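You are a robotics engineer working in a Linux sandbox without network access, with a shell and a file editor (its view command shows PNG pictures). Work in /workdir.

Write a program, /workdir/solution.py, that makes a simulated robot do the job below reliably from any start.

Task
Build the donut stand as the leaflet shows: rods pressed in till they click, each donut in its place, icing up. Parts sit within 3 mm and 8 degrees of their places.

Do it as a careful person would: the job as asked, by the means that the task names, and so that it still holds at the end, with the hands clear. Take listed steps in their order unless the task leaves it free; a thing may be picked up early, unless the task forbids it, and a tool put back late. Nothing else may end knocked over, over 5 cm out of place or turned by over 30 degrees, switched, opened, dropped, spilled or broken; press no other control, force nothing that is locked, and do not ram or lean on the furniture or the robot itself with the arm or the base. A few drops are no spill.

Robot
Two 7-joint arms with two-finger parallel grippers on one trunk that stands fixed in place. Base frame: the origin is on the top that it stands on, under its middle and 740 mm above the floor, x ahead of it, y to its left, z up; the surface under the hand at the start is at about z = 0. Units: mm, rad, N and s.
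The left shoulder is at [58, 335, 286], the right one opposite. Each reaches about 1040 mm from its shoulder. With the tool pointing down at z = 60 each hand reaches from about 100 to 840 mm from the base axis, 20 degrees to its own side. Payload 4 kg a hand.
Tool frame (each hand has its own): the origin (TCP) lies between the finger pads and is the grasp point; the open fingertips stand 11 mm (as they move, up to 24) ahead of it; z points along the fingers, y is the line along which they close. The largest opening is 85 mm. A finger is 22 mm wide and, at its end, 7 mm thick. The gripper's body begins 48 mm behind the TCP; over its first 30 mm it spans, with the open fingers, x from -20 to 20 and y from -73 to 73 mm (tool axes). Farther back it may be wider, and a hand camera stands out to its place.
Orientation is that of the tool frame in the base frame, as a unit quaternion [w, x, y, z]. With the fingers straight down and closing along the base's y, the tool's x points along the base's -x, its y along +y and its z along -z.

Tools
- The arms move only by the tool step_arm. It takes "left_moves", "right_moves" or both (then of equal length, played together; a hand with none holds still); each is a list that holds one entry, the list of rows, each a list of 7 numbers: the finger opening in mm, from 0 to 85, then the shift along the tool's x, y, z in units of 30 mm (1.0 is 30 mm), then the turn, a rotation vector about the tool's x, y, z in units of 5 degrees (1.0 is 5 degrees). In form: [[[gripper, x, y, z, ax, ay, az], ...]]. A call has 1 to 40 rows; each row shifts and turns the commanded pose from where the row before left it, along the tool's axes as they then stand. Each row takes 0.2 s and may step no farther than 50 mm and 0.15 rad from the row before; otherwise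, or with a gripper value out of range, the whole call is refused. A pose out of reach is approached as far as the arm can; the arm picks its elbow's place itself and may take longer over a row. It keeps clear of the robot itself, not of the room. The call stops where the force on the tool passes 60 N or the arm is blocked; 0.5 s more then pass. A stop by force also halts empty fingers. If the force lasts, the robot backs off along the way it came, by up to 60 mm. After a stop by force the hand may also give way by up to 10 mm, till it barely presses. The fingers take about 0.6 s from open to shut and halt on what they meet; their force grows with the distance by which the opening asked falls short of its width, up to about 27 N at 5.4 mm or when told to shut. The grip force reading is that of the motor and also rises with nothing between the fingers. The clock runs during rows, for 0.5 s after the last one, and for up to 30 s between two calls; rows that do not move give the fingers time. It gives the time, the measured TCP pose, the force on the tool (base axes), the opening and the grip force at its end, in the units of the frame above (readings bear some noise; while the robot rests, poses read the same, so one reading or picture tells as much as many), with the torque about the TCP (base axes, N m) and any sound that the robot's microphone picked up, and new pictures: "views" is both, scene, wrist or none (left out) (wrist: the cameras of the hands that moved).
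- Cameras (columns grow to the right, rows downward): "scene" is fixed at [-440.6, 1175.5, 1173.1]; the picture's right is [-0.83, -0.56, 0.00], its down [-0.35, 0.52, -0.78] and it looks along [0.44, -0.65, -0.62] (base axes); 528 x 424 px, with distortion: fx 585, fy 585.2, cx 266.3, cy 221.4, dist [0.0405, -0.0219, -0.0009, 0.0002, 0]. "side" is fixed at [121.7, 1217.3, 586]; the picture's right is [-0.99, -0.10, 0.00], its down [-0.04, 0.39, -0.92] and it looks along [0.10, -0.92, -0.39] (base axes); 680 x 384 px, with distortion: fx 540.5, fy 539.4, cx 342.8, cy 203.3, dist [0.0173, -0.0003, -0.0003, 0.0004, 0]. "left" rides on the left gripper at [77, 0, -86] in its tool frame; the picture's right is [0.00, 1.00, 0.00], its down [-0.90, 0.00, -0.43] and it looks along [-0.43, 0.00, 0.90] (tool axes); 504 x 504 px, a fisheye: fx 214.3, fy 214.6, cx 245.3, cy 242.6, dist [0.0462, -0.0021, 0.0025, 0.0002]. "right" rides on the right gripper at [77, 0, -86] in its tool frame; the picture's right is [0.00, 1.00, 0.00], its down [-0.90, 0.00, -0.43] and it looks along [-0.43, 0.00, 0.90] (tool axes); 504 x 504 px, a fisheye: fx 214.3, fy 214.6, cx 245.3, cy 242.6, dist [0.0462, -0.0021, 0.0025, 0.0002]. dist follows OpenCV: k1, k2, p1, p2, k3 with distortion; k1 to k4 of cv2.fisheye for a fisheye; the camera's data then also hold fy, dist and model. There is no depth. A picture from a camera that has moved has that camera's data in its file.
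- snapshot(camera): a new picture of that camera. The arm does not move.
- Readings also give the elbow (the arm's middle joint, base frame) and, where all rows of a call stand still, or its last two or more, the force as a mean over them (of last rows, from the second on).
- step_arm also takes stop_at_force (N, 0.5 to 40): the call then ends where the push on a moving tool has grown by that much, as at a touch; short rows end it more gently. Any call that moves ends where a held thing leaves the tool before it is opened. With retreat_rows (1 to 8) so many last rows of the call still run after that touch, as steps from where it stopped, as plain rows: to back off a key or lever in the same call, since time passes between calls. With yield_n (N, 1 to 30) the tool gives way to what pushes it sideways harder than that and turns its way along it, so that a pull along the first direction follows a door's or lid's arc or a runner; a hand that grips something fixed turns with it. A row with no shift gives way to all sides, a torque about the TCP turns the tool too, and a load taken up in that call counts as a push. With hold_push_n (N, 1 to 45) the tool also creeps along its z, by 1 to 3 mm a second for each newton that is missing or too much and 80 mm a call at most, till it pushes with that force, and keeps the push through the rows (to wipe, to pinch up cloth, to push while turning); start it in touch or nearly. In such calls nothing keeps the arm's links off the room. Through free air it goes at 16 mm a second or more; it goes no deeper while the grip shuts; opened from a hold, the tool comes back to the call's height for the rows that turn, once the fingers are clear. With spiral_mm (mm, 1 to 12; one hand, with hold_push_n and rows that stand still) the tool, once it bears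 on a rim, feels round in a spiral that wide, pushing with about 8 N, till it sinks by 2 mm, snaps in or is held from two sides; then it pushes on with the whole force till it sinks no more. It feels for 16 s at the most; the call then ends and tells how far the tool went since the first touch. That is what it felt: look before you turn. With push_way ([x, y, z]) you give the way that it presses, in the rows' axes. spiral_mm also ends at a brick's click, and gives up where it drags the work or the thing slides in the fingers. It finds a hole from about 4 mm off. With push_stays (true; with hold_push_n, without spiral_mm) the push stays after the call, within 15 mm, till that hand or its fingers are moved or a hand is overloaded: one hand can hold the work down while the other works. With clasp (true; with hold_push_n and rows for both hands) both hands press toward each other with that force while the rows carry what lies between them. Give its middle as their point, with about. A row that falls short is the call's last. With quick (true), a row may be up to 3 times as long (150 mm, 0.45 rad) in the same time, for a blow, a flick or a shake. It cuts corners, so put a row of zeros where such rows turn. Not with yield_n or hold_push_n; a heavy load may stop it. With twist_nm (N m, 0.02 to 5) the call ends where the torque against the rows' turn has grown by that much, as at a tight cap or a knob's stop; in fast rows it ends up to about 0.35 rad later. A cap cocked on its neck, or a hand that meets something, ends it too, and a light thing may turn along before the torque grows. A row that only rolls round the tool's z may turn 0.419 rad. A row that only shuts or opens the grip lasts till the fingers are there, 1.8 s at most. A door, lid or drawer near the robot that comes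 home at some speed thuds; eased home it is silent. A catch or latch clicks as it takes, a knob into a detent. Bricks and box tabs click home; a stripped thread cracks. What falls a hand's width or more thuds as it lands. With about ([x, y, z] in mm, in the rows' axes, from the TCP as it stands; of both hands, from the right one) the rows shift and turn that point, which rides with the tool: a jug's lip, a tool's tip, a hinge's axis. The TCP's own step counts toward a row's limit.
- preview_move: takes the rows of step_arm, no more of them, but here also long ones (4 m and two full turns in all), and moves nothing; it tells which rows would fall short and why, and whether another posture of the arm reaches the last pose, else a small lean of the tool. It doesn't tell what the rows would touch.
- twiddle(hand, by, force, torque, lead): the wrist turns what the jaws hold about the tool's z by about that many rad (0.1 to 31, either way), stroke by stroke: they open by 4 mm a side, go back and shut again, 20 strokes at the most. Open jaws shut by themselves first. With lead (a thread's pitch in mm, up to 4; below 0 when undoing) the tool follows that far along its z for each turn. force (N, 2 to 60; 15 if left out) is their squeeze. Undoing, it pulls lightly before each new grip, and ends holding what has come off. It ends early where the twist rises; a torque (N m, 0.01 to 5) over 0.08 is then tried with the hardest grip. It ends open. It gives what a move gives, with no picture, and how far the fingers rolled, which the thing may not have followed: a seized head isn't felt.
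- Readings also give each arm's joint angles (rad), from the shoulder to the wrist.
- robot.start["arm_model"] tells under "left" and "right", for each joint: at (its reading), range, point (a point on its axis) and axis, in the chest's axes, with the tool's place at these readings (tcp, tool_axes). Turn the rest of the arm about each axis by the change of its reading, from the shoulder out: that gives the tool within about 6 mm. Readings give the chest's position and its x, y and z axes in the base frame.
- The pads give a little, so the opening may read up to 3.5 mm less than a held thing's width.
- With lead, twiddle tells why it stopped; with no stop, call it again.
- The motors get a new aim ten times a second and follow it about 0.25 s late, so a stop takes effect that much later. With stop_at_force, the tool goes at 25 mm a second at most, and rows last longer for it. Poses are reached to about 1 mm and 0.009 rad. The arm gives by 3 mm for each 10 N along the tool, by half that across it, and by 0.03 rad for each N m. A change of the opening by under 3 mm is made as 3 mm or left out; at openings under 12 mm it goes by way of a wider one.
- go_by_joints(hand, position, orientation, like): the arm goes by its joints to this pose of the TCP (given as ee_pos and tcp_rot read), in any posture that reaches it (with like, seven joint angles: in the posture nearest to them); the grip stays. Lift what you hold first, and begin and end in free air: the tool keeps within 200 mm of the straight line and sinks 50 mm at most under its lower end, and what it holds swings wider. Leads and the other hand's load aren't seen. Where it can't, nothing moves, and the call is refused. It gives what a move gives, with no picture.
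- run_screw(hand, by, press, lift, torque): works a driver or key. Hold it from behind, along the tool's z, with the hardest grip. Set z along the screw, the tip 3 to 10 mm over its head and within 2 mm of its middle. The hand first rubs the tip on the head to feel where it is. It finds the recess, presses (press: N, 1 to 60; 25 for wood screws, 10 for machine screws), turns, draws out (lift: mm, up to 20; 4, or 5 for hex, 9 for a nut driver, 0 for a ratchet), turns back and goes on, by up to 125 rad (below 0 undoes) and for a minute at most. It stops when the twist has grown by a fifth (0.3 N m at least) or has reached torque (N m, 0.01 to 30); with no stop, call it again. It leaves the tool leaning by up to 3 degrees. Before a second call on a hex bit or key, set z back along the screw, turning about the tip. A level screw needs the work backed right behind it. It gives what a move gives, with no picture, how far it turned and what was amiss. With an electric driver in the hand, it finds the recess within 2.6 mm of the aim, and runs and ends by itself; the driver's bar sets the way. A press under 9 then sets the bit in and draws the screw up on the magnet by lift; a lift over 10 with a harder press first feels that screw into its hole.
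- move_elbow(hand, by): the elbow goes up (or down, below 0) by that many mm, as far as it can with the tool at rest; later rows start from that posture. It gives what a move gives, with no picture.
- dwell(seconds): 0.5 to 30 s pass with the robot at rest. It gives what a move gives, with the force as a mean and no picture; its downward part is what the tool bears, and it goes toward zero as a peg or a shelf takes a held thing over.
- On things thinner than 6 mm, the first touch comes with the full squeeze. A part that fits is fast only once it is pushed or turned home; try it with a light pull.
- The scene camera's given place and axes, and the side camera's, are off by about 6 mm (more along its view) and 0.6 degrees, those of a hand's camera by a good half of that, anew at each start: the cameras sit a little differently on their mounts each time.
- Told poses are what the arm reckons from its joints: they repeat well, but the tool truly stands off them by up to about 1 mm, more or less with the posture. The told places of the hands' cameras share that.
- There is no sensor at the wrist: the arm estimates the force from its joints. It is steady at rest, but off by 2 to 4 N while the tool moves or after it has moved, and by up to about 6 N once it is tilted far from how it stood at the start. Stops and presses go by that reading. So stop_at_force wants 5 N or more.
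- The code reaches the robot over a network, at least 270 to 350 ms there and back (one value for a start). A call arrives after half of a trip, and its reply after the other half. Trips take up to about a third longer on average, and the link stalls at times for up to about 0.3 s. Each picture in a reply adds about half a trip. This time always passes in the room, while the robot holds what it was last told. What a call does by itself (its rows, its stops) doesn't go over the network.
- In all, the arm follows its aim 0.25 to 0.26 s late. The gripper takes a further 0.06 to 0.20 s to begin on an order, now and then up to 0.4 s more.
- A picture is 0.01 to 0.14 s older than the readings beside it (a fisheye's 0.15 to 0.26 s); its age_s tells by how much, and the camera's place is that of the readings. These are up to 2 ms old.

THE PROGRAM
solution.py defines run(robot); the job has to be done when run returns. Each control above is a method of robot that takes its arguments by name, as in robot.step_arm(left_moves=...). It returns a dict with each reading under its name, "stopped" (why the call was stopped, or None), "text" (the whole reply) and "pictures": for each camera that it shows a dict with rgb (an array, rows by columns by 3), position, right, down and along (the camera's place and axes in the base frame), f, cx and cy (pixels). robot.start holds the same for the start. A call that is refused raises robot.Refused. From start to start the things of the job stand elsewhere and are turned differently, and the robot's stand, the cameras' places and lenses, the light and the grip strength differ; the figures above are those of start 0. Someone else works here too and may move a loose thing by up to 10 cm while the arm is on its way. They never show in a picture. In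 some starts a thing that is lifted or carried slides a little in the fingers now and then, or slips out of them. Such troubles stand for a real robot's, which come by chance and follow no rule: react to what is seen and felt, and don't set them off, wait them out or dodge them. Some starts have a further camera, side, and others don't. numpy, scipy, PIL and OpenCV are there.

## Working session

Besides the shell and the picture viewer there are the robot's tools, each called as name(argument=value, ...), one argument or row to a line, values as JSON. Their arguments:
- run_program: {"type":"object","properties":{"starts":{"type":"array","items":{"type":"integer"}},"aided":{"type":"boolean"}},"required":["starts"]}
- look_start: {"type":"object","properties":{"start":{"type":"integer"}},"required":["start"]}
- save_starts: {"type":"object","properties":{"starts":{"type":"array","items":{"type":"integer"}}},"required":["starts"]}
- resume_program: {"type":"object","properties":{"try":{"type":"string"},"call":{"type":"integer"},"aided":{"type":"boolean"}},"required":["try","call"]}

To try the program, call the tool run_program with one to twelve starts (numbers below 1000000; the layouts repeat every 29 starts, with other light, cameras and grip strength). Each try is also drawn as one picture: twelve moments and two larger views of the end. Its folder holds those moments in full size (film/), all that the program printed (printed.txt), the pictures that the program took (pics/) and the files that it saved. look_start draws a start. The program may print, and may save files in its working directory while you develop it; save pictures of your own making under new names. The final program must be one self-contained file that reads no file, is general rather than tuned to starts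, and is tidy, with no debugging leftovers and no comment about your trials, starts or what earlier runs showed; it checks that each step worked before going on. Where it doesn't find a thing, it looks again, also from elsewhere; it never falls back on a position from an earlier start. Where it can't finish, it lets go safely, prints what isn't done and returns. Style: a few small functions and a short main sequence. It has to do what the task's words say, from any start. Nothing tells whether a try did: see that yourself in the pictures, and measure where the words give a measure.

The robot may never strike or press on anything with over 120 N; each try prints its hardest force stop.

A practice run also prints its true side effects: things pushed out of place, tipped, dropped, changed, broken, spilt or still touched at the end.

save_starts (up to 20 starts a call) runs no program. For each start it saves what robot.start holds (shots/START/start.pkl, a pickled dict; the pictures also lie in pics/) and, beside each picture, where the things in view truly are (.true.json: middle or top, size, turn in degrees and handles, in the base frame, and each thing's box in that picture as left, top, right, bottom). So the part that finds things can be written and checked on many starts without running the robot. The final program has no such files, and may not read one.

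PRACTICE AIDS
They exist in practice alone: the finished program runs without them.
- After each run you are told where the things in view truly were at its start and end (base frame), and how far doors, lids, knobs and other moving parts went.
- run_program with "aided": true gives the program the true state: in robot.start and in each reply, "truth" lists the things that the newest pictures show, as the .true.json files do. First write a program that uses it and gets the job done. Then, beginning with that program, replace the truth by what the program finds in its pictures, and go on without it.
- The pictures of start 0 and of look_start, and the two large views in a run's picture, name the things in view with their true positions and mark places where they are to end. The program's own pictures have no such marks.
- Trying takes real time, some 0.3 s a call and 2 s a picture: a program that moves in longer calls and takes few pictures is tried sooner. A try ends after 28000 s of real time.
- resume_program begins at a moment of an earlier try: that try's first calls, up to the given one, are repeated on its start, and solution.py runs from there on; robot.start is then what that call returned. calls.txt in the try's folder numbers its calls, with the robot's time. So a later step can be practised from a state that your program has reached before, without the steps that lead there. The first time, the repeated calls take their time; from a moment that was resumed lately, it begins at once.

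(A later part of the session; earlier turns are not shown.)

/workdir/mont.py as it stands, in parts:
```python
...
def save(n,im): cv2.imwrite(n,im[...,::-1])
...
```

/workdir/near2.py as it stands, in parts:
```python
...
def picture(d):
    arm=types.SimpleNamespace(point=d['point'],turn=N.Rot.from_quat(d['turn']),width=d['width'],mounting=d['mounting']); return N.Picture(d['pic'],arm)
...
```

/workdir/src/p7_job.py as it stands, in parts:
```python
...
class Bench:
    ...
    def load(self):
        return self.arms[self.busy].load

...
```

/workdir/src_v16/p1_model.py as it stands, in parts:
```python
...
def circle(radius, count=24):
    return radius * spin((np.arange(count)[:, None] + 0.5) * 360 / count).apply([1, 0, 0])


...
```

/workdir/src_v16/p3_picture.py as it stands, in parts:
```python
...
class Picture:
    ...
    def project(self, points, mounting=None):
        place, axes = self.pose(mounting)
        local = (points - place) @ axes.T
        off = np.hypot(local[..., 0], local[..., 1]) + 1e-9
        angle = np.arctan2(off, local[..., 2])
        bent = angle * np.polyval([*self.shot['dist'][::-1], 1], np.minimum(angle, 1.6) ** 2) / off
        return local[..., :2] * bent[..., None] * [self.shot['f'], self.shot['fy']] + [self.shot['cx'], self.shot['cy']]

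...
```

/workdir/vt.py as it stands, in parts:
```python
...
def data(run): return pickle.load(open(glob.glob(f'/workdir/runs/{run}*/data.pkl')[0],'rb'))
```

```bash
cd /workdir && n=$(grep -n "STEP 18" runs/067_start181/log.txt | head -1 | cut -d: -f1); sed -n "$n,\$p" runs/067_start181/log.txt | cut -c1-110 | sed -n 14,105p; cat pv.py; ls runs/067_start181 runs/067_start181/film
```

```text
#785 t1504  . step l 223.1 -216.5 55.0 F 0.0 0.1 -0.4 w 5.90 35.00 1.4 0.8 0.5 1.7 -1.0 0.7 1.5 e579 
#786 t1505  . dwel l 223.1 -216.5 55.0 F 0.1 0.1 -0.3 w 5.90 35.70 1.4 0.8 0.5 1.7 -1.0 0.7 1.5 e579 
#786 t1505 grip 5.90 35.70 [-0.25 0.40 -0.20]
#787 t1507  . step l 223.0 -216.6 80.9 F -0.3 -1.2 1.3 w 5.90 35.20 1.5 0.7 0.5 1.7 -0.9 0.7 1.5 e592 
#788 t1508  . step l 223.5 -216.4 114.9 F -0.1 -1.3 0.8 w 5.90 35.70 1.5 0.7 0.5 1.7 -0.9 0.8 1.4 e606 
#789 t1511  . step l 223.6 -217.6 322.5 F -0.8 -0.5 0.2 w 5.90 35.50 1.6 0.5 0.7 1.3 -0.6 1.3 1.1 e656 
#790 t1511  . preview every row is in reach
#791 t1513  . step l 256.8 -150.0 328.7 F -0.7 -0.8 -0.5 w 5.90 35.30 1.7 0.4 0.8 1.5 -0.5 1.2 0.9 e679 
#792 t1515  . step l 255.9 -150.1 328.2 F -0.4 -1.0 -0.7 w 14.00 0.00 1.7 0.3 0.8 1.5 -0.5 1.2 0.9 e679 heard:
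#792 t1515 FORCED [255.90 -150.10 328.20]
#792 t1515 TROUBLE forced drop
#793 t1516  . step l 256.0 -150.1 328.2 F -0.4 -1.1 -0.6 w 14.00 0.20 1.7 0.3 0.8 1.5 -0.5 1.2 0.9 e679 
#794 t1525  . go_b l 150.1 819.5 349.8 F 0.6 -0.4 0.3 w 14.00 0.00 -1.4 0.5 0.1 1.1 -0.0 1.6 0.2 e665 
#795 t1528  . go_b r 330.1 -619.5 330.5 F -1.3 0.5 1.3 w 67.10 0.00 -0.8 0.2 0.0 1.6 -0.0 1.4 0.8 e698 
#796 t1528 picture 105
#797 t1534  . go_b r 330.0 -199.8 330.6 F 0.0 0.5 -0.1 w 67.10 0.00 0.1 -0.0 -0.3 1.8 -0.0 1.4 -0.4 e707 
#798 t1534 picture 106
#799 t1539  . go_b r 149.3 -819.9 350.2 F -1.0 1.0 1.0 w 67.10 0.00 -1.4 0.5 0.0 1.1 -0.0 1.6 0.2 e664 
#800 t1544  . go_b l 330.6 219.7 329.8 F -0.5 -1.1 -0.4 w 14.00 0.10 0.2 -0.0 -0.2 1.8 -0.0 1.4 -0.4 e706 
#801 t1544 picture 107
#801 t1544 base [-0.27 1.61 0.00] 0.80
#801 t1544 rack [1.52 1.00 0.26] 1.00
#801 t1544 stock [328.54 -282.85 252.78] 19
#802 t1553  . go_b l 149.7 819.8 349.8 F -0.8 -1.1 1.2 w 14.00 0.00 -1.4 0.5 0.0 1.1 -0.0 1.6 0.2 e664 
#803 t1560  . go_b r 306.1 -17.8 290.5 F -0.5 0.0 0.2 w 67.10 0.10 0.9 0.2 -0.1 1.6 0.0 1.3 0.5 e695 
#804 t1560  . preview every row is in reach
#805 t1561  . step r 306.8 -18.0 250.6 F -1.3 0.9 1.7 w 67.10 0.00 0.9 0.3 -0.1 1.7 0.0 1.1 0.5 e691 
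#806 t1561 picture 108
#807 t1564  . step r 178.6 -18.4 250.3 F -0.6 1.0 1.8 w 67.10 0.20 1.0 0.1 -0.2 1.9 0.0 1.1 0.2 e703 
#808 t1564 picture 109
#809 t1566  . step r 178.4 -145.9 250.4 F -1.3 2.4 1.0 w 67.10 0.10 1.0 -0.1 -0.0 2.2 -0.0 1.1 0.4 e702 
#810 t1566 picture 110
#811 t1569  . step r 305.6 -145.5 250.3 F -2.2 -0.2 0.2 w 67.10 0.00 0.8 0.1 0.2 2.0 -0.0 1.1 0.8 e706 
#812 t1569 picture 111
#813 t1572  . step r 306.2 -145.8 290.4 F -1.6 2.2 -0.7 w 67.10 0.00 0.8 0.0 0.2 1.9 -0.0 1.2 0.8 e706 
#813 t1572 stray sign 0.67 [270.34 -1.53 31.32] [0.88 -0.42 -0.22] -115.36
#813 t1572 take sign right 50 72 0 0.82
#814 t1585  . step r 306.1 -145.7 290.3 F -1.8 2.3 -0.7 w 85.00 0.10 0.8 0.0 0.2 1.9 -0.0 1.2 0.8 e706 
#815 t1590  . go_b r 284.6 -7.9 302.4 F -2.1 -0.3 0.6 w 85.00 0.30 0.0 0.7 -0.7 1.5 -0.4 1.5 2.1 e617 
#816 t1590  . preview every row is in reach
#817 t1592  . step r 284.3 -8.2 237.7 F -3.4 0.4 3.2 w 85.00 0.10 0.0 0.8 -0.7 1.6 -0.4 1.4 2.2 e591 
#818 t1593  . step r 284.0 -7.4 115.2 F -2.6 -0.5 2.7 w 85.00 0.10 0.1 1.0 -0.6 1.7 -0.3 1.2 2.3 e522 
#819 t1594  . step r 284.3 -7.7 115.9 F -2.7 -0.5 2.7 w 85.00 0.20 0.1 1.0 -0.6 1.7 -0.3 1.2 2.3 e523 
#820 t1596  . step r 284.7 -7.4 100.9 F -1.8 -0.4 3.2 w 85.00 0.10 0.1 1.0 -0.6 1.7 -0.3 1.1 2.3 e512 
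#821 t1597  . step r 284.5 -7.7 86.0 F -3.4 -1.0 3.2 w 85.00 0.00 0.1 1.0 -0.6 1.7 -0.2 1.1 2.3 e502 
#822 t1599  . step r 284.1 -8.1 52.8 F -2.2 -1.7 3.5 w 85.00 0.00 0.1 1.1 -0.6 1.7 -0.2 1.1 2.3 e479 
#823 t1602  . step r 284.2 -7.5 38.9 F -3.2 -2.1 6.9 w 85.00 0.10 0.1 1.1 -0.6 1.6 -0.2 1.0 2.3 e468 
#824 t1604  . step r 286.0 -8.0 42.2 F -0.4 -3.1 10.7 w 70.60 29.40 0.1 1.1 -0.6 1.6 -0.2 1.0 2.3 e470 
#825 t1606  . dwel r 285.9 -7.9 42.2 F -0.4 -3.2 10.6 w 70.60 30.00 0.1 1.1 -0.6 1.6 -0.2 1.0 2.3 e470 
#825 t1606 grip 70.60 30.00 [1.48 0.33 -3.47]
#826 t1608  . step r 284.2 -7.8 64.3 F -2.6 -0.3 0.2 w 70.60 35.70 0.1 1.1 -0.6 1.7 -0.2 1.1 2.3 e486 
#827 t1610  . step r 284.4 -8.7 230.3 F -2.8 -0.6 0.9 w 70.60 36.40 0.0 0.8 -0.7 1.6 -0.3 1.4 2.2 e587 
#828 t1611  . step r 284.6 -8.4 303.6 F -2.5 -1.4 0.9 w 70.60 36.40 0.0 0.7 -0.8 1.5 -0.4 1.5 2.1 e614 
#828 t1611 set 0 1.07
#829 t1611 REFUSED go_by_joints it found no way there; nothing moved
#830 t1611  . preview every row is in reach
#831 t1622  . step r 361.5 -318.9 302.8 F -2.2 1.7 -1.8 w 70.60 36.40 -1.9 -0.3 -2.3 1.8 0.4 1.4 -2.1 e685 
#832 t1622  . preview every row is in reach
#833 t1625  . step r 360.7 -318.5 100.1 F -2.0 0.4 0.5 w 70.60 36.00 -2.1 -0.7 -2.4 2.1 0.3 0.8 -2.2 e597 
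#834 t1628  . step r 360.9 -318.9 42.5 F -2.1 0.7 -0.5 w 70.60 36.20 -2.1 -0.9 -2.5 2.1 0.2 0.6 -2.2 e551 
#835 t1630  . step r 361.1 -318.2 40.1 F -2.5 2.0 0.8 w 70.60 36.10 -2.1 -0.9 -2.5 2.1 0.2 0.6 -2.2 e548 stopp
#836 t1632  . step r 361.0 -318.3 40.1 F -2.5 1.4 -0.3 w 85.00 0.10 -2.1 -0.9 -2.5 2.1 0.2 0.6 -2.2 e548 
#837 t1633  . step r 360.7 -318.9 55.0 F -1.7 0.6 -1.6 w 85.00 0.00 -2.1 -0.8 -2.5 2.1 0.2 0.6 -2.2 e561 
#838 t1634  . step r 360.6 -318.7 100.5 F -1.1 1.3 -2.3 w 85.00 0.00 -2.1 -0.7 -2.4 2.1 0.2 0.8 -2.2 e596 
#839 t1636  . step r 360.9 -319.2 302.5 F -2.8 1.4 -1.8 w 85.00 0.20 -1.9 -0.3 -2.3 1.8 0.4 1.4 -2.1 e685 
#840 t1644  . go_b r 411.5 -192.0 290.0 F -1.3 -0.3 0.7 w 84.60 0.00 0.4 0.2 -0.0 1.7 -0.0 1.3 -1.8 e699 
#841 t1644  . preview every row is in reach
#842 t1645  . step r 410.4 -192.0 184.9 F -1.0 1.0 2.2 w 85.00 0.10 0.4 0.3 -0.0 1.9 -0.0 0.9 -1.8 e686 
#843 t1645 picture 112
#844 t1648  . step r 283.4 -192.0 185.3 F 0.2 0.6 0.7 w 85.00 0.10 0.5 0.1 -0.1 2.2 0.0 0.8 -1.9 e706 
#845 t1648 picture 113
#846 t1650  . step r 284.2 -319.6 185.4 F -3.3 1.8 0.1 w 85.00 0.10 0.2 -0.0 0.2 2.3 0.0 0.8 -1.4 e707 
#847 t1650 picture 114
#848 t1652  . step r 411.6 -319.3 185.1 F -2.9 0.4 0.0 w 84.60 0.00 0.2 0.3 0.2 2.0 -0.1 0.9 -1.4 e692 
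#849 t1652 picture 115
#850 t1654  . step r 411.2 -319.3 220.3 F -1.0 0.7 -0.9 w 84.60 0.10 0.2 0.2 0.2 1.9 -0.0 1.0 -1.4 e698 
#851 t1656  . step r 410.5 -319.1 290.2 F -0.8 0.4 -0.3 w 84.60 0.00 0.2 0.1 0.2 1.8 -0.0 1.2 -1.4 e703 
#851 t1656 stray sign 0.58 [361.08 -333.64 24.17] [-0.01 1.00 -0.05] 0.56
#851 t1656 take sign right 35 72 0 0.84
#852 t1665  . step r 410.6 -319.1 290.0 F -0.8 0.5 0.1 w 84.60 0.00 0.2 0.1 0.2 1.8 -0.0 1.2 -1.4 e703 
#853 t1669  . go_b r 361.0 -312.8 311.6 F -3.6 1.3 -3.1 w 85.00 0.00 1.4 0.5 0.9 1.9 0.5 1.4 -2.2 e657 
#854 t1669  . preview every row is in reach
#855 t1671  . step r 360.7 -313.5 100.0 F -3.1 0.8 -1.4 w 84.60 0.00 1.2 0.9 0.7 2.0 0.3 0.9 -2.3 e532 
#856 t1672  . step r 360.6 -313.1 110.5 F -2.9 0.1 -3.1 w 85.00 0.10 1.2 0.9 0.7 2.0 0.3 0.9 -2.3 e541 
#857 t1674  . step r 360.9 -312.9 110.5 F -3.1 0.4 -3.3 w 85.00 0.10 1.2 0.9 0.7 2.0 0.3 0.9 -2.3 e541 
#858 t1674  . step r 360.9 -312.7 95.7 F -2.8 1.0 0.1 w 84.60 0.10 1.2 0.9 0.7 2.0 0.3 0.9 -2.3 e529 
#859 t1676  . step r 360.8 -313.0 80.6 F -3.2 2.5 -1.2 w 84.60 0.10 1.2 1.0 0.7 2.0 0.2 0.9 -2.4 e516 
#860 t1678  . step r 361.1 -312.7 48.1 F -1.9 1.7 -1.3 w 84.60 0.20 1.2 1.1 0.7 2.0 0.2 0.8 -2.4 e487 
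#861 t1681  . step r 361.1 -313.0 35.2 F -2.4 2.6 2.9 w 85.00 0.60 1.2 1.1 0.7 2.0 0.2 0.8 -2.4 e476 
#862 t1683  . step r 361.1 -311.6 38.6 F -2.9 6.1 12.1 w 69.80 32.20 1.2 1.1 0.7 2.0 0.2 0.8 -2.4 e478 
#863 t1685  . dwel r 361.1 -311.7 38.6 F -2.8 5.9 11.9 w 69.80 32.80 1.2 1.1 0.7 2.0 0.2 0.8 -2.4 e478 
#863 t1685 grip 69.80 32.80 [0.27 1.05 -1.97]
import pickle,sys
from PIL import Image
D=pickle.load(open(f'/workdir/runs/{sys.argv[1]}/data.pkl','rb')); ks=list(map(int,sys.argv[2:]))
im=Image.new('RGB',(504*min(3,len(ks)),504*((len(ks)+2)//3)))
for i,k in enumerate(ks): im.paste(Image.fromarray(D[k]['pic']['rgb']),(504*(i%3),504*(i//3)))
im.save('/workdir/v/pv.png')
runs/067_start181:
calls.txt
data.pkl
film
film.png
log.txt
pics
printed.txt
solution.py
states.pkl

runs/067_start181/film:
00_0s.png
01_44s.png
02_119s.png
03_205s.png
04_297s.png
05_423s.png
06_648s.png
07_889s.png
08_1172s.png
09_1370s.png
10_1606s.png
11_1846s.png
```

```bash
cd /workdir && python3 pv.py 067_start181 103 108 109 110 122 123
```

```text
(no output)
```

View /workdir/v/pv.png

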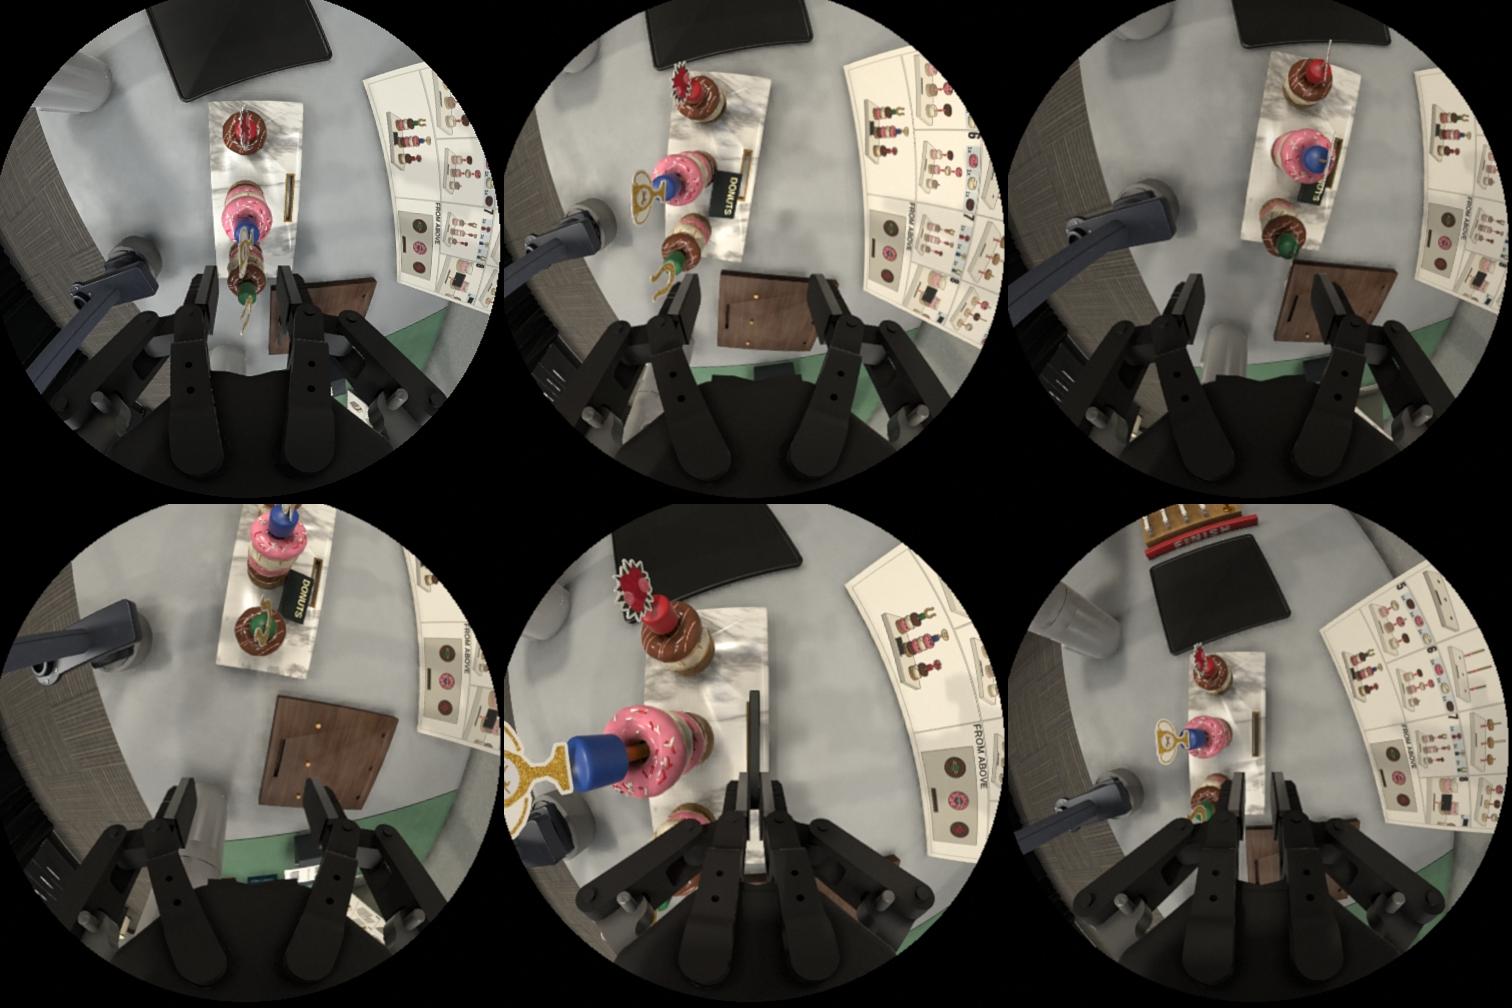

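```bash
cd /workdir && cat src/dbg.py force.sh build.sh; cat src/p5b*.py
```

```text
import pickle as _pk, traceback as _tb
_LOG=open('log.txt','w'); _DATA=[]; _S={'n':0,'t':0,'bench':None}
_SKIP=('chest','ee_pos','tcp_rot','wrist_force','ft_torque','gripper_width','finger_force','time_s','elbow','joint angles','joints allow','mean force')
def _f(a):
    if isinstance(a,(np.ndarray,list,tuple)): return '['+' '.join(_f(x) for x in a)+']'
    return f'{a:.2f}' if isinstance(a,(float,np.floating)) else str(a)
def _r(v): return ' '.join(f'{x:.1f}' for x in v)
def note(*a): _LOG.write(f"#{_S['n']} t{_S['t']:.0f} "+' '.join(_f(x) for x in a)+'\n'); _LOG.flush()
class _Spy:
    def __init__(s,r): s.r=r; s.start=r.start; s.Refused=r.Refused
    def __getattr__(s,k):
        def call(**kw):
            try: rep=getattr(s.r,k)(**kw)
            except s.Refused as e: _S['n']+=1; note('REFUSED',k,e); raise
            _S['n']+=1; _S['t']=rep.get('time_s',_S['t']); _S['truth']=rep.get('truth')
            if k!='snapshot':
                x=' | '.join(l.split('; the comm')[0] for l in rep['text'].split('\n') if l.strip() and not any(q in l for q in _SKIP))
                side=kw.get('hand') or ('left' if 'left_moves' in kw else 'right' if 'right_moves' in kw else _S['bench'].busy)
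                if k!='preview_move': note(' .',k[:4],side[0],_r(rep[side+'_ee_pos']),'F',_r(rep[side+'_wrist_force']),'w',rep[side+'_gripper_width'],rep[side+'_finger_force'],_r(rep[side+'_joint angles'])+' e%.0f'%rep[side+'_elbow'][2],x[:400])
                else: note(' . preview',x[:200])
            return rep
        return call
_look=Arm.look
def _spy_look(arm):
    p=_look(arm); b=_S['bench']
    _DATA.append(dict(n=_S['n'],side=arm.side,pic=p.shot,point=arm.point,turn=arm.turn.as_quat(),width=arm.width,mounting=arm.mounting.copy(),truth=_S['truth'],base=b.base,rack=b.rack,
        loose=[(q.name,q.foot.copy(),q.yaw) for q in b.loose],built=[(q.name,q.foot.copy(),q.yaw) for q in b.built],step=_S.get('step')))
    note('picture',len(_DATA)-1)
    return p
Arm.look=_spy_look
_init=Bench.__init__
def _spy_init(b,r): _init(b,r); _S['bench']=b
Bench.__init__=_spy_init
_STATES={}
def _state(b):
    P=lambda ps:[(q.name,q.foot.tolist(),float(q.yaw)) for q in ps]
    return dict(arms={k:(a.aim.tolist(),a.facing.as_quat().tolist(),float(a.opening),a.mounting.tolist()) for k,a in b.arms.items()},
        base=b.base.tolist(),rack=b.rack.tolist(),busy=b.busy,loose=P(b.loose),built=P(b.built),fences=[tuple(map(float,f)) for f in b.fences],tray=[t.tolist() for t in b.tray])
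_do=do_step
_FIRST=len(RESUME[1]['built']) if RESUME else 0
def do_step(b,name,place):
    k=_S['k']=_S.get('k',-1)+1
    if k<_FIRST or COUNT and k>=_FIRST+COUNT: return
    _S['step']=(name,place); _STATES[len(b.built)]=(_S['n'],_state(b)); _pk.dump(_STATES,open('states.pkl','wb'))
    note('STEP',len(b.built),name,place)
    if RESUME and len(RESUME)>2 and k==_FIRST:
        for a in b.arms.values(): a.aim,a.facing,a.opening=a.point,a.turn,float(np.clip(a.width,0,85))
        b.busy=RESUME[2]; b.setbacks[name]+=1
        try: free_hand(b); make_good(b,name,place)
        except Trouble as t: note('TROUBLE',t); free_hand(b)
    return _do(b,name,place)
if RESUME:
    _S['n']=RESUME[0]
    def survey(b):
        st=RESUME[1]
        for k,(aim,q,o,m) in st['arms'].items():
            a=b.arms[k]; a.aim,a.facing,a.opening=np.array(aim),Rot.from_quat(q),o; a.mounting[:]=m
        b.base,b.rack,b.busy,b.fences=np.array(st['base']),np.array(st['rack']),st['busy'],st['fences']
        b.tray=[np.array(t) for t in st.get('tray',[])]
        b.loose,b.built=([Part(n,np.array(f),y) for n,f,y in st[k]] for k in ('loose','built'))
        b.loose=[b.in_rack(p.name) if p.home else p for p in b.loose]; b.settled=[p.foot for p in b.loose if p.is_ring]
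        import types
        for d in _pk.load(open(FROM+'/data.pkl','rb'))[:3]:
            arm=types.SimpleNamespace(point=d['point'],turn=Rot.from_quat(d['turn']),width=d['width'],mounting=b.arms[d['side']].mounting)
            b.first_pictures.append(Picture(d['pic'],arm).behind(b.in_rack(n) for n in KIT if KIT[n][3]))
_run=run
def run(robot):
    try: _run(_Spy(robot))
    except Exception: print(_tb.format_exc()[-900:])
    finally: _pk.dump(_DATA,open('data.pkl','wb'))
#!/bin/bash
cd /workdir; ./build.sh - 0 ${2:-0} && cat exp_force.py >> solution.py && echo "FORCE=$1" >> solution.py && python3 -m py_compile solution.py
#!/bin/bash
# ./build.sh [final] | [RUN STEP [COUNT]]
cd /workdir
if [ "$1" = final ]; then cat src/p[0-9]*.py | grep -v '^ *note(' | sed -e :a -e '/^\n*$/{$d;N;ba' -e '}' > solution.py; exit; fi
cat src/p[0-9]*.py > solution.py
python3 - "$@" >> solution.py <<'P'
import sys,pickle,glob
a=sys.argv[1:]; R=None; C=0
if a and a[0]!='-':
    d=glob.glob(f'/workdir/runs/{a[0]}*')[0]; R=pickle.load(open(d+'/states.pkl','rb'))[int(a[1])]
    L=open(d+'/log.txt').read().split('\n'); T=[l.split()[1] for l in L if l.startswith(f'#{R[0]} ')][0]
    print('resume',d,'log call',R[0],T,[l for l in open(d+'/calls.txt').read().split('\n') if l and abs(float(l.split()[1])-float(T[1:]))<0.6],file=sys.stderr)
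if len(a)>2: C=int(a[2])
if len(a)>3: R=(int(a[3]),R[1],a[4])
print(f'RESUME={R!r}\nCOUNT={C}\nFROM={d if R else None!r}')
P
cat src/dbg.py >> solution.py
python3 -m py_compile solution.py
# ---------------------------------------------------------------- finding a fallen part in any pose

# a ring inside each figure's edge: half width, half height, rise over the cap's middle, and an inner ring's scale
FIGURES = {'rose': (16, 16, 34, 0.55), 'trophy': (17, 10, 42, 0.5), 'horseshoe': (17, 18, 31, 0.82)}


def looks(picture, name, rgb):
    """How much colours look like the part's body, like its print, and like its white card."""
    if not KIT[name][3]:
        return [np.max([likeness(rgb, other, 0.5) for other in KIT if KIT[other][0] == KIT[name][0]], 0)]
    logs, bright = np.log(rgb + 3), rgb[..., 0] / picture.bench_grey
    red, yellow = logs[..., 0] - logs[..., 1], logs[..., 1] - logs[..., 2]
    card = np.clip(2.5 - 14 * np.ptp(logs, axis=-1), 0, 1) * np.clip(4 * (bright - 1), 0, 1)
    if KIT[name][0] == 'rod':
        return [np.clip((yellow - 0.8 * red - 0.04) / 0.42, 0, 1)]
    if name == 'sign':
        slate = np.clip(6 * (0.8 - bright), 0, 1) * np.clip(2.5 - 16 * abs(red + 0.03), 0, 1)
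        return slate, np.clip(8 * yellow, 0, 1) * (abs(red) < 0.1), card
    cap = likeness(rgb, name)
    return cap, cap if name == 'rose' else np.clip(5 * yellow - 0.4, 0, 1) * (red > 0), card


def spot_strays(pictures, earlier, name, near):
    """Places that look like the part and did not in the earlier pictures, the likeliest first."""
    def scored(picture):
        return search(picture, lambda rgb, seen: [np.where(seen, looks(picture, name, rgb)[0], 0.2)],
                      [(body, 0, 1), (around, 0, -0.8)], near * [1, 1, 0] + 14 * UP, 330, yaws)

    kind, half = KIT[name][0], KIT[name][2] / 2 - 2
    body, around, yaws = {'finial': (circle(5), circle(24), [0]),
                          'sign': (field(-30, 30, -6, 6, 3), border(-46, 46, -34, 34), range(0, 180, 10)),
                          'rod': (field(-half, half, 0, 0), field(-half, half, -10, 10, 20), range(0, 180, 2))
                          }.get(kind, (circle(13), circle(38), [0]))
    places = scored(pictures[0])[0]
    now, before = (np.max([scored(picture)[1] for picture in group], 0) for group in (pictures, earlier))
    news = cv2.GaussianBlur(now - 0.8 * cv2.dilate(before, np.ones((13, 13))).clip(0.2) + 0.16, (0, 0), 1)
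    scores = news - np.linalg.norm(places[..., :2] - near[:2], axis=-1) / 700
    peaks = (scores == cv2.dilate(scores, np.ones((31, 31)))) & (news > 0.2)
    return places[peaks][np.argsort(-scores[peaks])]


def showing(picture, name, places, turns, points):
    """The looks of points on the part, for each of its poses."""
    rgb, seen = picture.read(picture.project(places[:, None] + points @ turns.inv().as_matrix()))
    return np.where(seen, looks(picture, name, rgb), 0.3)


def upright(points):
    return points[:, [0, 2, 1]]


def sight_lines(picture, places, turns):
    """In a part's own axes, for each of its poses: the way to the camera, and ways all round across it."""
    sight, ring = turns.inv().apply(unit(picture.pose()[0] - places))[:, None], circle(1, 16)
    across = unit(np.cross(sight, UP))
    return sight, ring[:, :1] * across + ring[:, 1:2] * np.cross(sight, across)


def ring_scores(picture, name, places, turns):
    """How well the outline of a disc or donut shows, for each pose of its middle; in doubt, it lies flat."""
    out = sight_lines(picture, places, turns)[1]
    level = unit(out * [1, 1, 0])
    rim = 28 * level + 5.5 * np.sign(out * UP) if name == 'disc' else 14 * level + 13 * out
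    shown = showing(picture, name, places, turns, np.hstack([0.6 * rim, rim - 3 * out, rim + 3 * out]))[0]
    return shown @ np.repeat([0.4, 0.6, -0.7], 16) / 16 - 0.5 + 0.2 * abs(turns.apply(UP)[:, 2])


def finial_scores(picture, name, places, turns):
    """How well the cap and the figure show, each by its area in view, for each pose of the cap's middle."""
    see, ring = functools.partial(showing, picture, name, places, turns), circle(1, 16)
    (width, height, rise, hole), lean = FIGURES[name], Rot.from_euler('x', -FIGURE_LEAN, degrees=True)
    middle, front = lean.apply([0, -4.9, rise]), lean.apply([0, -1, 0])
    sight, out = sight_lines(picture, places, turns)
    rim = 11.5 * unit(out * [1, 1, 0]) + 11 * np.sign(out * UP)
    points = np.hstack([0.4 * rim, 0.8 * rim, rim + 2.5 * out])
    crossing = points - middle - sight * ((points - middle) @ front / (sight @ front))[..., None]
    bare = np.hypot(crossing[..., 0] / (width + 5), crossing[..., 2] / (height + 5)) > 1
    cap = ((see(points)[0] * np.repeat([0.7, 0.7, -0.7], 16) - np.repeat([0.2, 0.2, 0], 16)) * bare).sum(1) / 16
    inner, beside = (see(middle + lean.apply(upright(points))).mean(-1) for points in (
        np.vstack([ring, hole * ring]) * [width, height, 0], ring[ring[:, 1] > -0.6] * [width + 10, height + 10, 0]))
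    (_, ink, card), facing = inner - beside, sight[:, 0] @ front
    stance = np.interp(turns.apply(UP)[:, 2], [-0.7, -0.4, 0.8, 0.95], [-1, 0, 0, 0.1])  # it can't stand on its figure
    return cap + abs(facing) * (1.6 * ink * (facing > 0) + 0.8 * card - 0.2) + stance


def rod_scores(picture, name, places, turns):
    """How well a brass bar of the rod's length shows, for each pose of its middle."""
    def see(alongs, asides):
        points = np.array(list(itertools.product(alongs, asides)))
        return showing(picture, name, places, turns, points[:, :1] * UP + points[:, 1:] * across)[0].mean(-1)

    across = unit(np.cross(turns.inv().apply(picture.pose()[0] - places), UP))[:, None]
    stations = np.linspace(-1, 1, 15) * (KIT[name][2] / 2 - 2)
    ends = see(stations[[0, -1]], (-2, 2)) - see(stations[[0, -1]] + [-6, 6], (-2, 2))
    return see(stations, (-2.5, 0, 2.5)) - see(stations, (-6, 6)) + 0.15 * ends - 0.35


def sign_scores(picture, name, places, turns):
    """How well the plate and the letters in its upper half show, for each pose of its middle."""
    blank, edge, beside, letters = (showing(picture, name, places, turns, upright(points)).mean(-1) for points in (
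        field(-30, 30, -12, -1, 5), border(-34, 34, -16, 16, 5), border(-41, 41, -23, 23, 8), field(-26, 26, 4, 11, 3)))
    return 0.4 * blank[0] + 0.6 * edge[0] - 0.6 * beside[0] + 0.5 * letters[1] - 0.5


def climb(pictures, name, near, reach, climbers=80, tries=25):
    """The pose that shows best in the pictures, by climbing from many; gives its score, place and turn."""
    def score():
        return np.mean([scores_in(picture, name, places, turns) for picture in pictures], 0)

    scores_in = {'rod': rod_scores, 'finial': finial_scores, 'sign': sign_scores}.get(KIT[name][0], ring_scores)
    dice, stride = np.random.default_rng(0), min(1, reach / 5) * np.array([1, 1, 4 if scores_in is rod_scores else 1])
    places, turns = near + dice.normal(0, reach, (20000, 3)), Rot.random(20000, dice)
    best = np.argsort(-score())[:climbers]
    for spread in (5, 4, 3, 2, 1.5, 1, 0.5):
        steps = dice.normal(0, spread, (climbers * tries, 6)) * (np.arange(climbers * tries) % tries > 0)[:, None]
        turns = turns[best.repeat(tries)] * Rot.from_rotvec(steps[:, 3:] / 18)
        places = places[best.repeat(tries)] + turns.apply(steps[:, :3] * stride)
        scores = score()
        best = scores.reshape(climbers, tries).argmax(1) + tries * np.arange(climbers)
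    return scores.max(), places[scores.argmax()], turns[scores.argmax()]
```

```bash
cd /workdir && cat src/p6*.py src/p7*.py; cat near2.py | head -30
```

```text
# ---------------------------------------------------------------- choosing how to take and set a part

ROBOT_BLOCKS = [(0, 0, 0, 0, 0, 58, 80), (-20, 0, 0, 95, 34, 0, 110), (-100, 0, 0, 100, 0, 25, 2000),
                (60, 330, 0, 0, 0, 56, 400), (60, -330, 0, 0, 0, 56, 400)]
ALL_ROUND = tuple(range(0, 360, 20))
FINIAL_PITCHES = (0, -12, 12, -24, 24, -34)


@dataclass
class Grasp:
    """A way to hold a part. The offset leads from its foot to the TCP, with x along the camera's heading."""
    pitch: float
    offset: np.ndarray
    width: float
    slack: float
    headings: tuple = ALL_ROUND
    cost: float = 0.0
    twist: float = 0.0

    @property
    def turn(self):
        return attitude(0, self.pitch) * spin(self.twist)

    @property
    def opening(self):
        return min(85, self.width + self.slack)

    def headings_at(self, part):
        return self.headings if not part.lying else (0, 180) if part.kind == 'rod' else (0,)

    def pose(self, part, heading):
        """The TCP and the tool's turn at the part; for a lying rod, heading 180 makes the other end its foot."""
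        if part.lying and heading:
            part, heading = Part(part.name, part.along(1), part.yaw + 180, -part.axis), 0
        return part.foot + part.axes(heading).apply(self.offset), part.axes(heading) * self.turn


@dataclass
class Approach:
    """A vertical way down to a part or its place: from top by clear to low."""
    cost: float
    heading: float
    turn: Rot
    top: np.ndarray
    clear: np.ndarray
    low: np.ndarray

    def reached_by(self, arm):
        """Brings the hand to clear, if it can go on from there."""
        return arm.jump(self.top, self.turn, [self.clear, self.low]) and arm.move(self.clear)

    def leave(self, arm):
        """Takes the hand straight up, and on to the top."""
        arm.move(np.array([*arm.aim[:2], self.clear[2]]))
        arm.move(self.top)


def tip_offset(pitch, width, above, along=0.0):
    """The offset that brings the pads' lowest corners so far above the part's foot."""
    lean = np.radians(abs(pitch))
    return np.array([along - pitch / 7, 0, above + fingertip(width) * np.cos(lean) + 11 * np.sin(lean)])


def lying_grasp(part, pitch, spot, cost, twist=0):
    """A hold at a spot along the part, the pads' corners just off the ground; at pitch 90 the hand points down."""
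    corner = attitude(0, pitch).apply([-11 * np.sign(90 - pitch), 0, fingertip(part.width)])
    headings = (90, 270) if part.kind == 'sign' else ALL_ROUND
    return Grasp(pitch, [HALF_THICKNESS[part.kind] - 1.5, 0, spot] - corner, part.width, 14, headings, cost, twist)


def lying_grasps(part):
    """With the flatter ones, a finial or the sign can also be stood up."""
    if part.kind == 'rod':
        return [lying_grasp(part, p, spot, (90 - p) / 30 + abs(spot - part.height / 2) / 40)
                for p in (90, 75, 60, 45) for spot in range(50, part.height - 20, 13)]
    if part.kind == 'finial':
        spots = (45, 18), (55, 18), (35, 18), (70, 18), (90, 11), (110, 4), (125, 4), (90, 20), (90, 2)
        return [lying_grasp(part, p, spot, k / 6, twist)
                for k, (p, spot) in enumerate(spots) for twist in (0, 180) if p >= 90 or not twist]
    spots = (40, 33), (35, 33), *itertools.product((50, 70, 90, 110, 130), (8, 18, 29))
    return [lying_grasp(part, p, spot, abs(spot - 18) / 30) for p, spot in spots] + [
        Grasp(90, np.array([1.5 - fingertip(part.height), aside, part.height / 2]), part.height, 14, (), twist=twist)
        for aside in (0, -20, 20) for twist in (90, 270)]


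def end_grasp(rod, depth):
    """A hold in line with a rod, with so much of it between the fingers."""
    return Grasp(0, (rod.height - depth + fingertip(rod.width)) * UP, rod.width, 30)


def grasps(part):
    if part.lying:
        return lying_grasps(part)
    if part.kind == 'rod':
        return [Grasp(p, part.height * UP - attitude(0, p).apply([-0.6 * p, 0, -43]), 8, 30, cost=abs(p) / 20)
                for p in (0, -10, 10, -20, 20)]
    if part.kind == 'finial' and part.axis[2] < 1:
        return [Grasp(p, tip_offset(p, 3, 48), 3, 34, (0, 180), abs(p) / 50) for p in FINIAL_PITCHES]
    if part.kind == 'finial':
        return [Grasp(p, tip_offset(p, 23, 4), 23, 14, (askew, 180 + askew), abs(p) / 50 + abs(askew) / 60)
                for p in FINIAL_PITCHES for askew in (0, -12, 12, -22, 22)]
    if part.kind == 'sign':
        faces = [Grasp(p, tip_offset(p, 6, 25, -np.sign(p) * end), 6, 10, (0, 180))
                 for p, end in ((14, 29), (20, 29), (20, 22), (26, 22), (32, 15), (35, 18)) for p in (p, -p)]
        return faces + [Grasp(p, tip_offset(p, 72, 26), 72, 13, (90, 270)) for p in (12, 20, 30, 36, -30, -38)]
    costs = {-48: 0, -42: 0.2} if part.name == 'dough' else {-36: 0, -28: 0.1, 0: 0.2, -15: 0.3}
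    return [Grasp(p, tip_offset(p, part.width, 2 if part.kind == 'disc' else 3), part.width, 13, cost=cost)
            for p, cost in costs.items()]


def gap_at(point, turn, opening, blocks, free_to=0.0):
    """How far the hand stays from the blocks and from the leaflet that leans at the back, behind free_to."""
    points = point + turn.apply(hull(opening))
    if points[hull(opening)[:, 2] < -40, 2].min() < TRAY_TOP + 3:
        return 0
    leaflet = 0.85 * (max(435, free_to) + 0.6 * points[:, 2] - points[:, 0])
    return min(clearance(points, blocks), leaflet[points[:, 2] < 275].min(initial=100))


def approach(side, part, grasp, heading, blocks):
    """The approach to the part from a heading, or None where the arm or the hand has no room."""
    low, turn = grasp.pose(part, heading)
    tops = [(apart(block, low), block[6]) for block in blocks if block[6] < 300] + [(0, part.along(1)[2])]
    clear = low + UP * max(60, max(top for distance, top in tops if distance < 130) + 15 - part.foot[2])
    top = aloft(side, clear, turn, max(160, *(top for _, top in tops)) + 60 + grasp.offset[2])
    room = best_posture(side, [top, clear, low], turn)[1]
    other_arm = (85, -480 * SIGN[side], 0, 10, 150, 75, 2000)
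    free_to = max(part.foot[0], part.along(1)[0]) + min(part.width / 2, 27)
    feeling = low + 3 * part.lying * UP
    gap = gap_at(feeling, turn, grasp.opening, [*blocks, other_arm], free_to) if room > -0.04 else 0
    cost = 6 / (max(gap, 0) + 1) + 0.15 / (max(room, 0) + 0.1) + 8 * part.lying * abs(turn.apply([0, 1, 0])[2])
    return Approach(cost, heading, turn, top, clear, low) if gap > 1.5 else None


def let_go_early(goal, grasp, rod):
    """How far above its place a ring must be let go, so that the rod does not reach the hand."""
    points = grasp.offset + grasp.turn.apply(hull(grasp.width))
    roof = points[np.hypot(points[:, 0], points[:, 1]) < 8, 2].min(initial=500)
    return max(0.0, rod.foot[2] + rod.height + 6 - roof - goal.foot[2])


def setting(bench, side, part, goal, grasp):
    """The approaches to a part's goal; with one that was taken lying, the hand may come low over the slabs."""
    blocks = bench.blocks(part if part.home else None) + (bench.slabs() if part.lying else [])
    early = let_go_early(goal, grasp, pile[0]) if goal.is_ring and (pile := bench.pile(goal.foot)) else 0
    raised = Part(goal.name, goal.foot + early * UP, goal.yaw, goal.axis)
    ways = [way for heading in grasp.headings_at(goal) if (way := approach(side, raised, grasp, heading, blocks))]
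    for way in ways:
        way.cost += early / 25
    return ways


def turning_cost(part, taken, set_down):
    """Finials must keep their front; the sign reads the same from both sides."""
    return 0 if taken == set_down or part.lying else {'finial': np.inf, 'sign': 3}.get(part.kind, 0)


# ---------------------------------------------------------------- the bench


def set_back(fence, part):
    """A fence stands for the unknown things beside the kit; it leaves room for an upright hand at a part there."""
    if not part or clearance(part.foot[None], [fence]) > 30:
        return fence
    x, y, yaw, length, width, *_ = fence
    return x, part.along(0.5)[1] + np.copysign(width + 72, y - part.foot[1]), yaw, length, width, 0, 120


class Bench:
    """What is known of the bench: the base, the rack, the loose parts and those that are built in."""

    def __init__(self, robot):
        self.arms = {side: Arm(robot, side) for side in SIGN}
        self.base = self.rack = self.busy = self.mishap = None
        self.loose, self.built, self.fences, self.tray, self.settled, self.first_pictures = [], [], [], [], [], []
        self.setbacks = collections.Counter()

    @property
    def load(self):
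        return self.arms[self.busy].load

    def use(self, side):
        """Gives the arm, with the other out of its way."""
        if self.busy != side:
            self.arms[OTHER[side]].park()
        self.busy = side
        return self.arms[side]

    def is_complete(self):
        return len(self.loose) + len(self.built) == len(STEPS)

    def rings(self, settled):
        """The loose discs and donuts that are known to lie flat and icing up, or the others."""
        return [part for part in self.loose if part.is_ring
                and settled == (part.name != 'dough' and any(apart(part.foot, spot) < 10 for spot in self.settled))]

    def parts_but(self, name):
        """The parts that might be taken for this one; a rod may lie on top of others."""
        return [part for part in self.loose + self.built
                if part.name != name and (KIT[name][0] != 'rod' or part.kind == 'rod')]

    def update(self, part):
        """Notes where a loose part, of which there is only one, is now."""
        self.loose = [other for other in self.loose if other.name != part.name] + [part]

    def slabs(self):
        x, y, _ = at(self.rack, [0, -25, 0])
        return [(*self.base, 144, 67, 0, BASE_TOP), (x, y, self.rack[2], 104, 114, 0, RACK_TOP)]

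    def blocks(self, without=None):
        """What the hand has to keep clear of as it goes for a part, leaving out that part and what it rests on."""
        parts = [part for part in self.loose + self.built if part is not without]
        ground = min(self.floor(without.along(share)) for share in (0.1, 0.5)) if without else np.inf
        slabs = [slab for slab in self.slabs() if slab[6] > ground]
        pegs = [(x, y, 0, 0, 0, 3, z + 10) for x, y, z in at(self.rack, PEGS)] if without and without.lying else []
        fences = [set_back(fence, without) for fence in self.fences]
        return ROBOT_BLOCKS + fences + slabs + pegs + [block for part in parts for block in part.blocks()]

    def look(self, arm, without=None):
        """A picture in which what the parts hide is marked."""
        return arm.look().behind(part for part in self.loose + self.built if part is not without)

    def floor(self, place):
        """The height of what a part would lie on."""
        for frame, edge in ((self.rack, RACK_EDGE), (self.base, BASE_EDGE)):
            local, corners = within(frame, place), edge[:, 0]
            if (local > corners.min(0))[:2].all() and (local < corners.max(0))[:2].all():
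                return corners[0, 2]
        return TRAY_TOP if not self.tray or min(apart(place, spot) for spot in self.tray) < 62 else 0.0

    def in_rack(self, name):
        return Part(name, at(self.rack, KIT[name][3]), self.rack[2], racked=True)

    def pile(self, place):
        """What is built in at a place, from the rod on."""
        return [part for part in self.built if apart(part.foot, place) < 10]

    def goal(self, name, place):
        """The part as it is to sit."""
        kind = KIT[name][0]
        foot = at(self.base, [*BUSHES.get(place, SLOT), SEAT if kind in ('rod', 'sign') else BASE_TOP])
        pile = self.pile(foot)
        if kind == 'finial':
            foot[2] = pile[0].foot[2] + pile[0].height - CAP_DEPTH
        elif kind in ('disc', 'donut'):
            foot[2] += sum(part.height for part in pile[1:])
        return Part(name, foot, self.base[2])

    def measure(self, which, picture, least=0.0):
        """Measures the base or the rack anew, with what stands on it; tells whether it was found.

        A shift of less than the least is put down to the picture."""
        old, in_rack = getattr(self, which), [part for part in self.loose if part.racked]
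        riders, *ways = (self.built, fit_base, spot_base) if which == 'base' else (in_rack, fit_rack, spot_rack)
        frame, share = locate(picture, old, *ways)
        note(which, frame - old, share)
        if share > 0.45 and apart(frame, old) >= least:
            for part in riders:
                part.foot, part.yaw = at(frame, within(old, part.foot)), part.yaw + frame[2] - old[2]
            setattr(self, which, frame)
        return share > 0.45


def calibration_views(bench, side):
    """Poses above the base from well spread headings, as pairs of a high and a low point."""
    middle, chosen = at(bench.base, [0, 0, BASE_TOP]), []
    for pitch, count in ((0, 3), (-30, 2)):
        views = []
        for yaw in range(0, 360, 15):
            turn = attitude(yaw, pitch)
            low = aloft(side, middle - turn.apply([50, 0, 110]), turn, 0)
            high = aloft(side, low, turn, 250)
            if (turn.inv().apply(middle - low)[0] > 20 and best_posture(side, [high, low], turn)[1] > 0.1
                    and min(gap_at(p, turn, 85, bench.blocks()) for p in (low, (low + high) / 2)) > 20):
                views.append((yaw, turn, high, low))
        chosen += max(itertools.combinations(views, min(count, len(views))), key=lambda group: min(
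            (abs((a[0] - b[0] + 180) % 360 - 180) for a, b in itertools.combinations(group, 2)), default=0))
    return chosen


def calibrate_arm(bench, side):
    arm, pictures, poses = bench.use(side), [], []
    for _, turn, high, low in calibration_views(bench, side):
        if not (arm.swing(high, turn, [low]) and arm.reaches([low])):
            continue
        for point in ([high, low] if not pictures else [low]):
            arm.move(point)
            picture = arm.look()
            frame = spot_base(picture, bench.base, 120)[1]
            pose, share = fit(picture, [(BRASS_EDGE, BLUE, 1)], [*frame, 0], [4, 4, 2, 4])
            if share > 0.6:
                pictures.append(picture)
                poses.append(pose)
        arm.move(high)
    if len(pictures) > 1:
        arm.mounting[:], bench.base = calibrate(pictures, poses)
    note('calibrated', side, len(pictures), arm.mounting, bench.base)


def look_over(bench, first=0):
    """Pictures of the whole bench from high above: each time round there are more, from other places."""
    pictures = []
    for x, shift in np.roll([(330, 0), (260, 150), (400, -150)], -first, 0):
        for side, y in (('right', -620), ('right', -200), ('left', 220)):
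            arm = bench.use(side)
            if arm.jump(np.array([x, y + shift, 330.0]), attitude(180)):
                pictures.append(arm.look().behind(bench.built))
        yield pictures


def clearest(spot, pictures):
    return max((spot(p, [270, p.pose()[0][1]], 260) for p in pictures), key=lambda found: found[0])


def find_rings(bench, pictures, name):
    """Where discs or donuts of a kind show, each with a rank that favours a view from right above."""
    floor, rise = (RACK_TOP, 11) if name == 'disc' else (TRAY_TOP, 21)
    for picture in pictures:
        camera = picture.pose()[0]
        for score, place in spot_rings(picture, name, np.array([270, camera[1], floor + rise]), 300):
            place = camera + (place - camera) * (bench.floor(place) + rise - camera[2]) / (place[2] - camera[2])
            if score > 0.47:
                yield score - apart(place, camera) / 1500, Part(name, place - rise * UP)


def take_stock(bench, pictures):
    """Finds the loose parts anew; tells whether all are there."""
    done = [part.name for part in bench.built]
    bench.loose = [bench.in_rack(name) for name, (*_, home) in KIT.items() if home and name not in done]
    names = 'disc' if done.count('disc') < 3 else 'dough', 'chocolate', 'strawberry', 'vanilla'
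    found = [sighting for name in names for sighting in find_rings(bench, pictures, name)]
    for _, ring in sorted(found, key=lambda sighting: -sighting[0]):
        if (sum(part.name == ring.name for part in bench.loose + bench.built) < 3
                and all(apart(ring.foot, part.foot) > 36 for part in bench.loose if part.is_ring)):
            bench.loose.append(ring)
    note('stock', bench.rack, len(bench.loose) + len(bench.built))
    return bench.is_complete()


def survey(bench):
    """Finds everything from high above and calibrates both cameras on the base."""
    for arm in bench.arms.values():
        arm.rise()
    for pictures in look_over(bench):
        (base_score, bench.base), (rack_score, bench.rack) = (clearest(s, pictures) for s in (spot_base, spot_rack))
        note('survey', base_score, rack_score)
        if take_stock(bench, pictures) and base_score > 0.5 and rack_score > 0.75:
            break
    if base_score < 0.4 or rack_score < 0.6:
        raise Trouble('the base or the rack is not to be seen')
    left = max(part.foot[1] for part in bench.loose)
    right = at(bench.rack, RACK_EDGE[:, 0])[:, 1].min()
    bench.fences = [(300, left + 295, 0, 500, 200, 0, 100), (300, right - 230, 0, 500, 200, 0, 70)]
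    for side in SIGN:
        calibrate_arm(bench, side)
    bench.rack = clearest(spot_rack, pictures)[1]
    take_stock(bench, pictures)
    bench.tray = [part.foot for part in bench.loose if part.kind == 'donut']
    bench.settled = [part.foot for part in bench.loose if part.is_ring]
    bench.first_pictures = [picture.behind(part for part in bench.loose if part.racked) for picture in pictures]


import sys,types,pickle; sys.path.insert(0,'/workdir')
from t_lift import *
from PIL import Image
def picture(d):
    arm=types.SimpleNamespace(point=d['point'],turn=N.Rot.from_quat(d['turn']),width=d['width'],mounting=d['mounting']); return N.Picture(d['pic'],arm)
def views(run,n):
    D=pickle.load(open(f'/workdir/runs/{run}/data.pkl','rb')); return [d for d in D if n-12<d['n']<=n][-4:]
if __name__=='__main__':
    cases=[('063_start154',262,(352,-246,34)),('063_start158',423,(303,-82,27)),('063_start161',127,(306,-224,24)),('063_start162',421,(422,62,4))]
    im=Image.new('RGB',(1280,1280))
    for r,(run,n,m) in enumerate(cases):
        for k,d in enumerate(views(run,n)):
            p=picture(d); u,v=p.project(np.array([m],float))[0]
            im.paste(Image.fromarray(d['pic']['rgb']).crop((int(u)-80,int(v)-80,int(u)+80,int(v)+80)).resize((320,320),Image.BICUBIC),(320*k,320*r))
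    im.save('/workdir/v/rods.png')
```

```bash
cd /workdir && cat > t181.py <<'E'
from near2 import *
import cv2
D=pickle.load(open('/workdir/runs/067_start181/data.pkl','rb'))
ks=[103,108,109,111,122,123]
im=Image.new('RGB',(1440,960))
for i,k in enumerate(ks):
    d=D[k]; p=picture(d)
    foot=[f for n,f,y in D[123]['built'] if n=='trophy'][0]
    u,v=p.project(foot[None]+15*N.UP)[0]; R=60 if k!=122 else 100
    u=int(np.clip(u,R,504-R)); v=int(np.clip(v,R,504-R)); s=240/R
    c=np.array(Image.fromarray(d['pic']['rgb']).crop((u-R,v-R,u+R,v+R)).resize((480,480),Image.BICUBIC))
    for z in (0,22):
        for a,b in p.project(foot+N.circle(11.5)+z*N.UP): cv2.circle(c,(int((a-u+R+.5)*s),int((b-v+R+.5)*s)),1,(0,255,0),-1)
    im.paste(Image.fromarray(c),(480*(i%3),480*(i//3)))
    print(k,[ (t.get('name'),t.get('middle') or t.get('top'),t.get('turn')) for t in (d['truth'] or []) if 'troph' in str(t)][:1], [t for t in (d['truth'] or []) if 'troph' in str(t)][:1])
im.save('v/pv.png')
E
python3 t181.py | cut -c1-330
```

```text
103 [('trophy finial', None, None)] [{'name': 'trophy finial', 'centre': [239.0, 43.0, 178.0], 'size': [42.0, 23.0, 62.0], 'yaw': 71.0, 'tilt': 0, 'foot_top_z': [147.0, 209.0]}]
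108 [('trophy finial', None, None)] [{'name': 'trophy finial', 'centre': [239.0, 43.0, 178.0], 'size': [42.0, 23.0, 62.0], 'yaw': 71.0, 'tilt': 0, 'foot_top_z': [147.0, 209.0]}]
109 [('trophy finial', None, None)] [{'name': 'trophy finial', 'centre': [239.0, 43.0, 178.0], 'size': [42.0, 23.0, 62.0], 'yaw': 71.0, 'tilt': 0, 'foot_top_z': [147.0, 209.0]}]
111 [('trophy finial', None, None)] [{'name': 'trophy finial', 'centre': [239.0, 43.0, 178.0], 'size': [42.0, 23.0, 62.0], 'yaw': 71.0, 'tilt': 0, 'foot_top_z': [147.0, 209.0]}]
122 [('trophy finial', None, None)] [{'name': 'trophy finial', 'centre': [231.0, 45.0, 184.0], 'size': [42.0, 23.0, 62.0], 'yaw': 75.0, 'tilt': 16, 'foot_top_z': [150.0, 217.0]}]
123 [('trophy finial', None, None)] [{'name': 'trophy finial', 'centre': [231.0, 45.0, 184.0], 'size': [42.0, 23.0, 62.0], 'yaw': 74.0, 'tilt': 15, 'foot_top_z': [150.0, 217.0]}]
```

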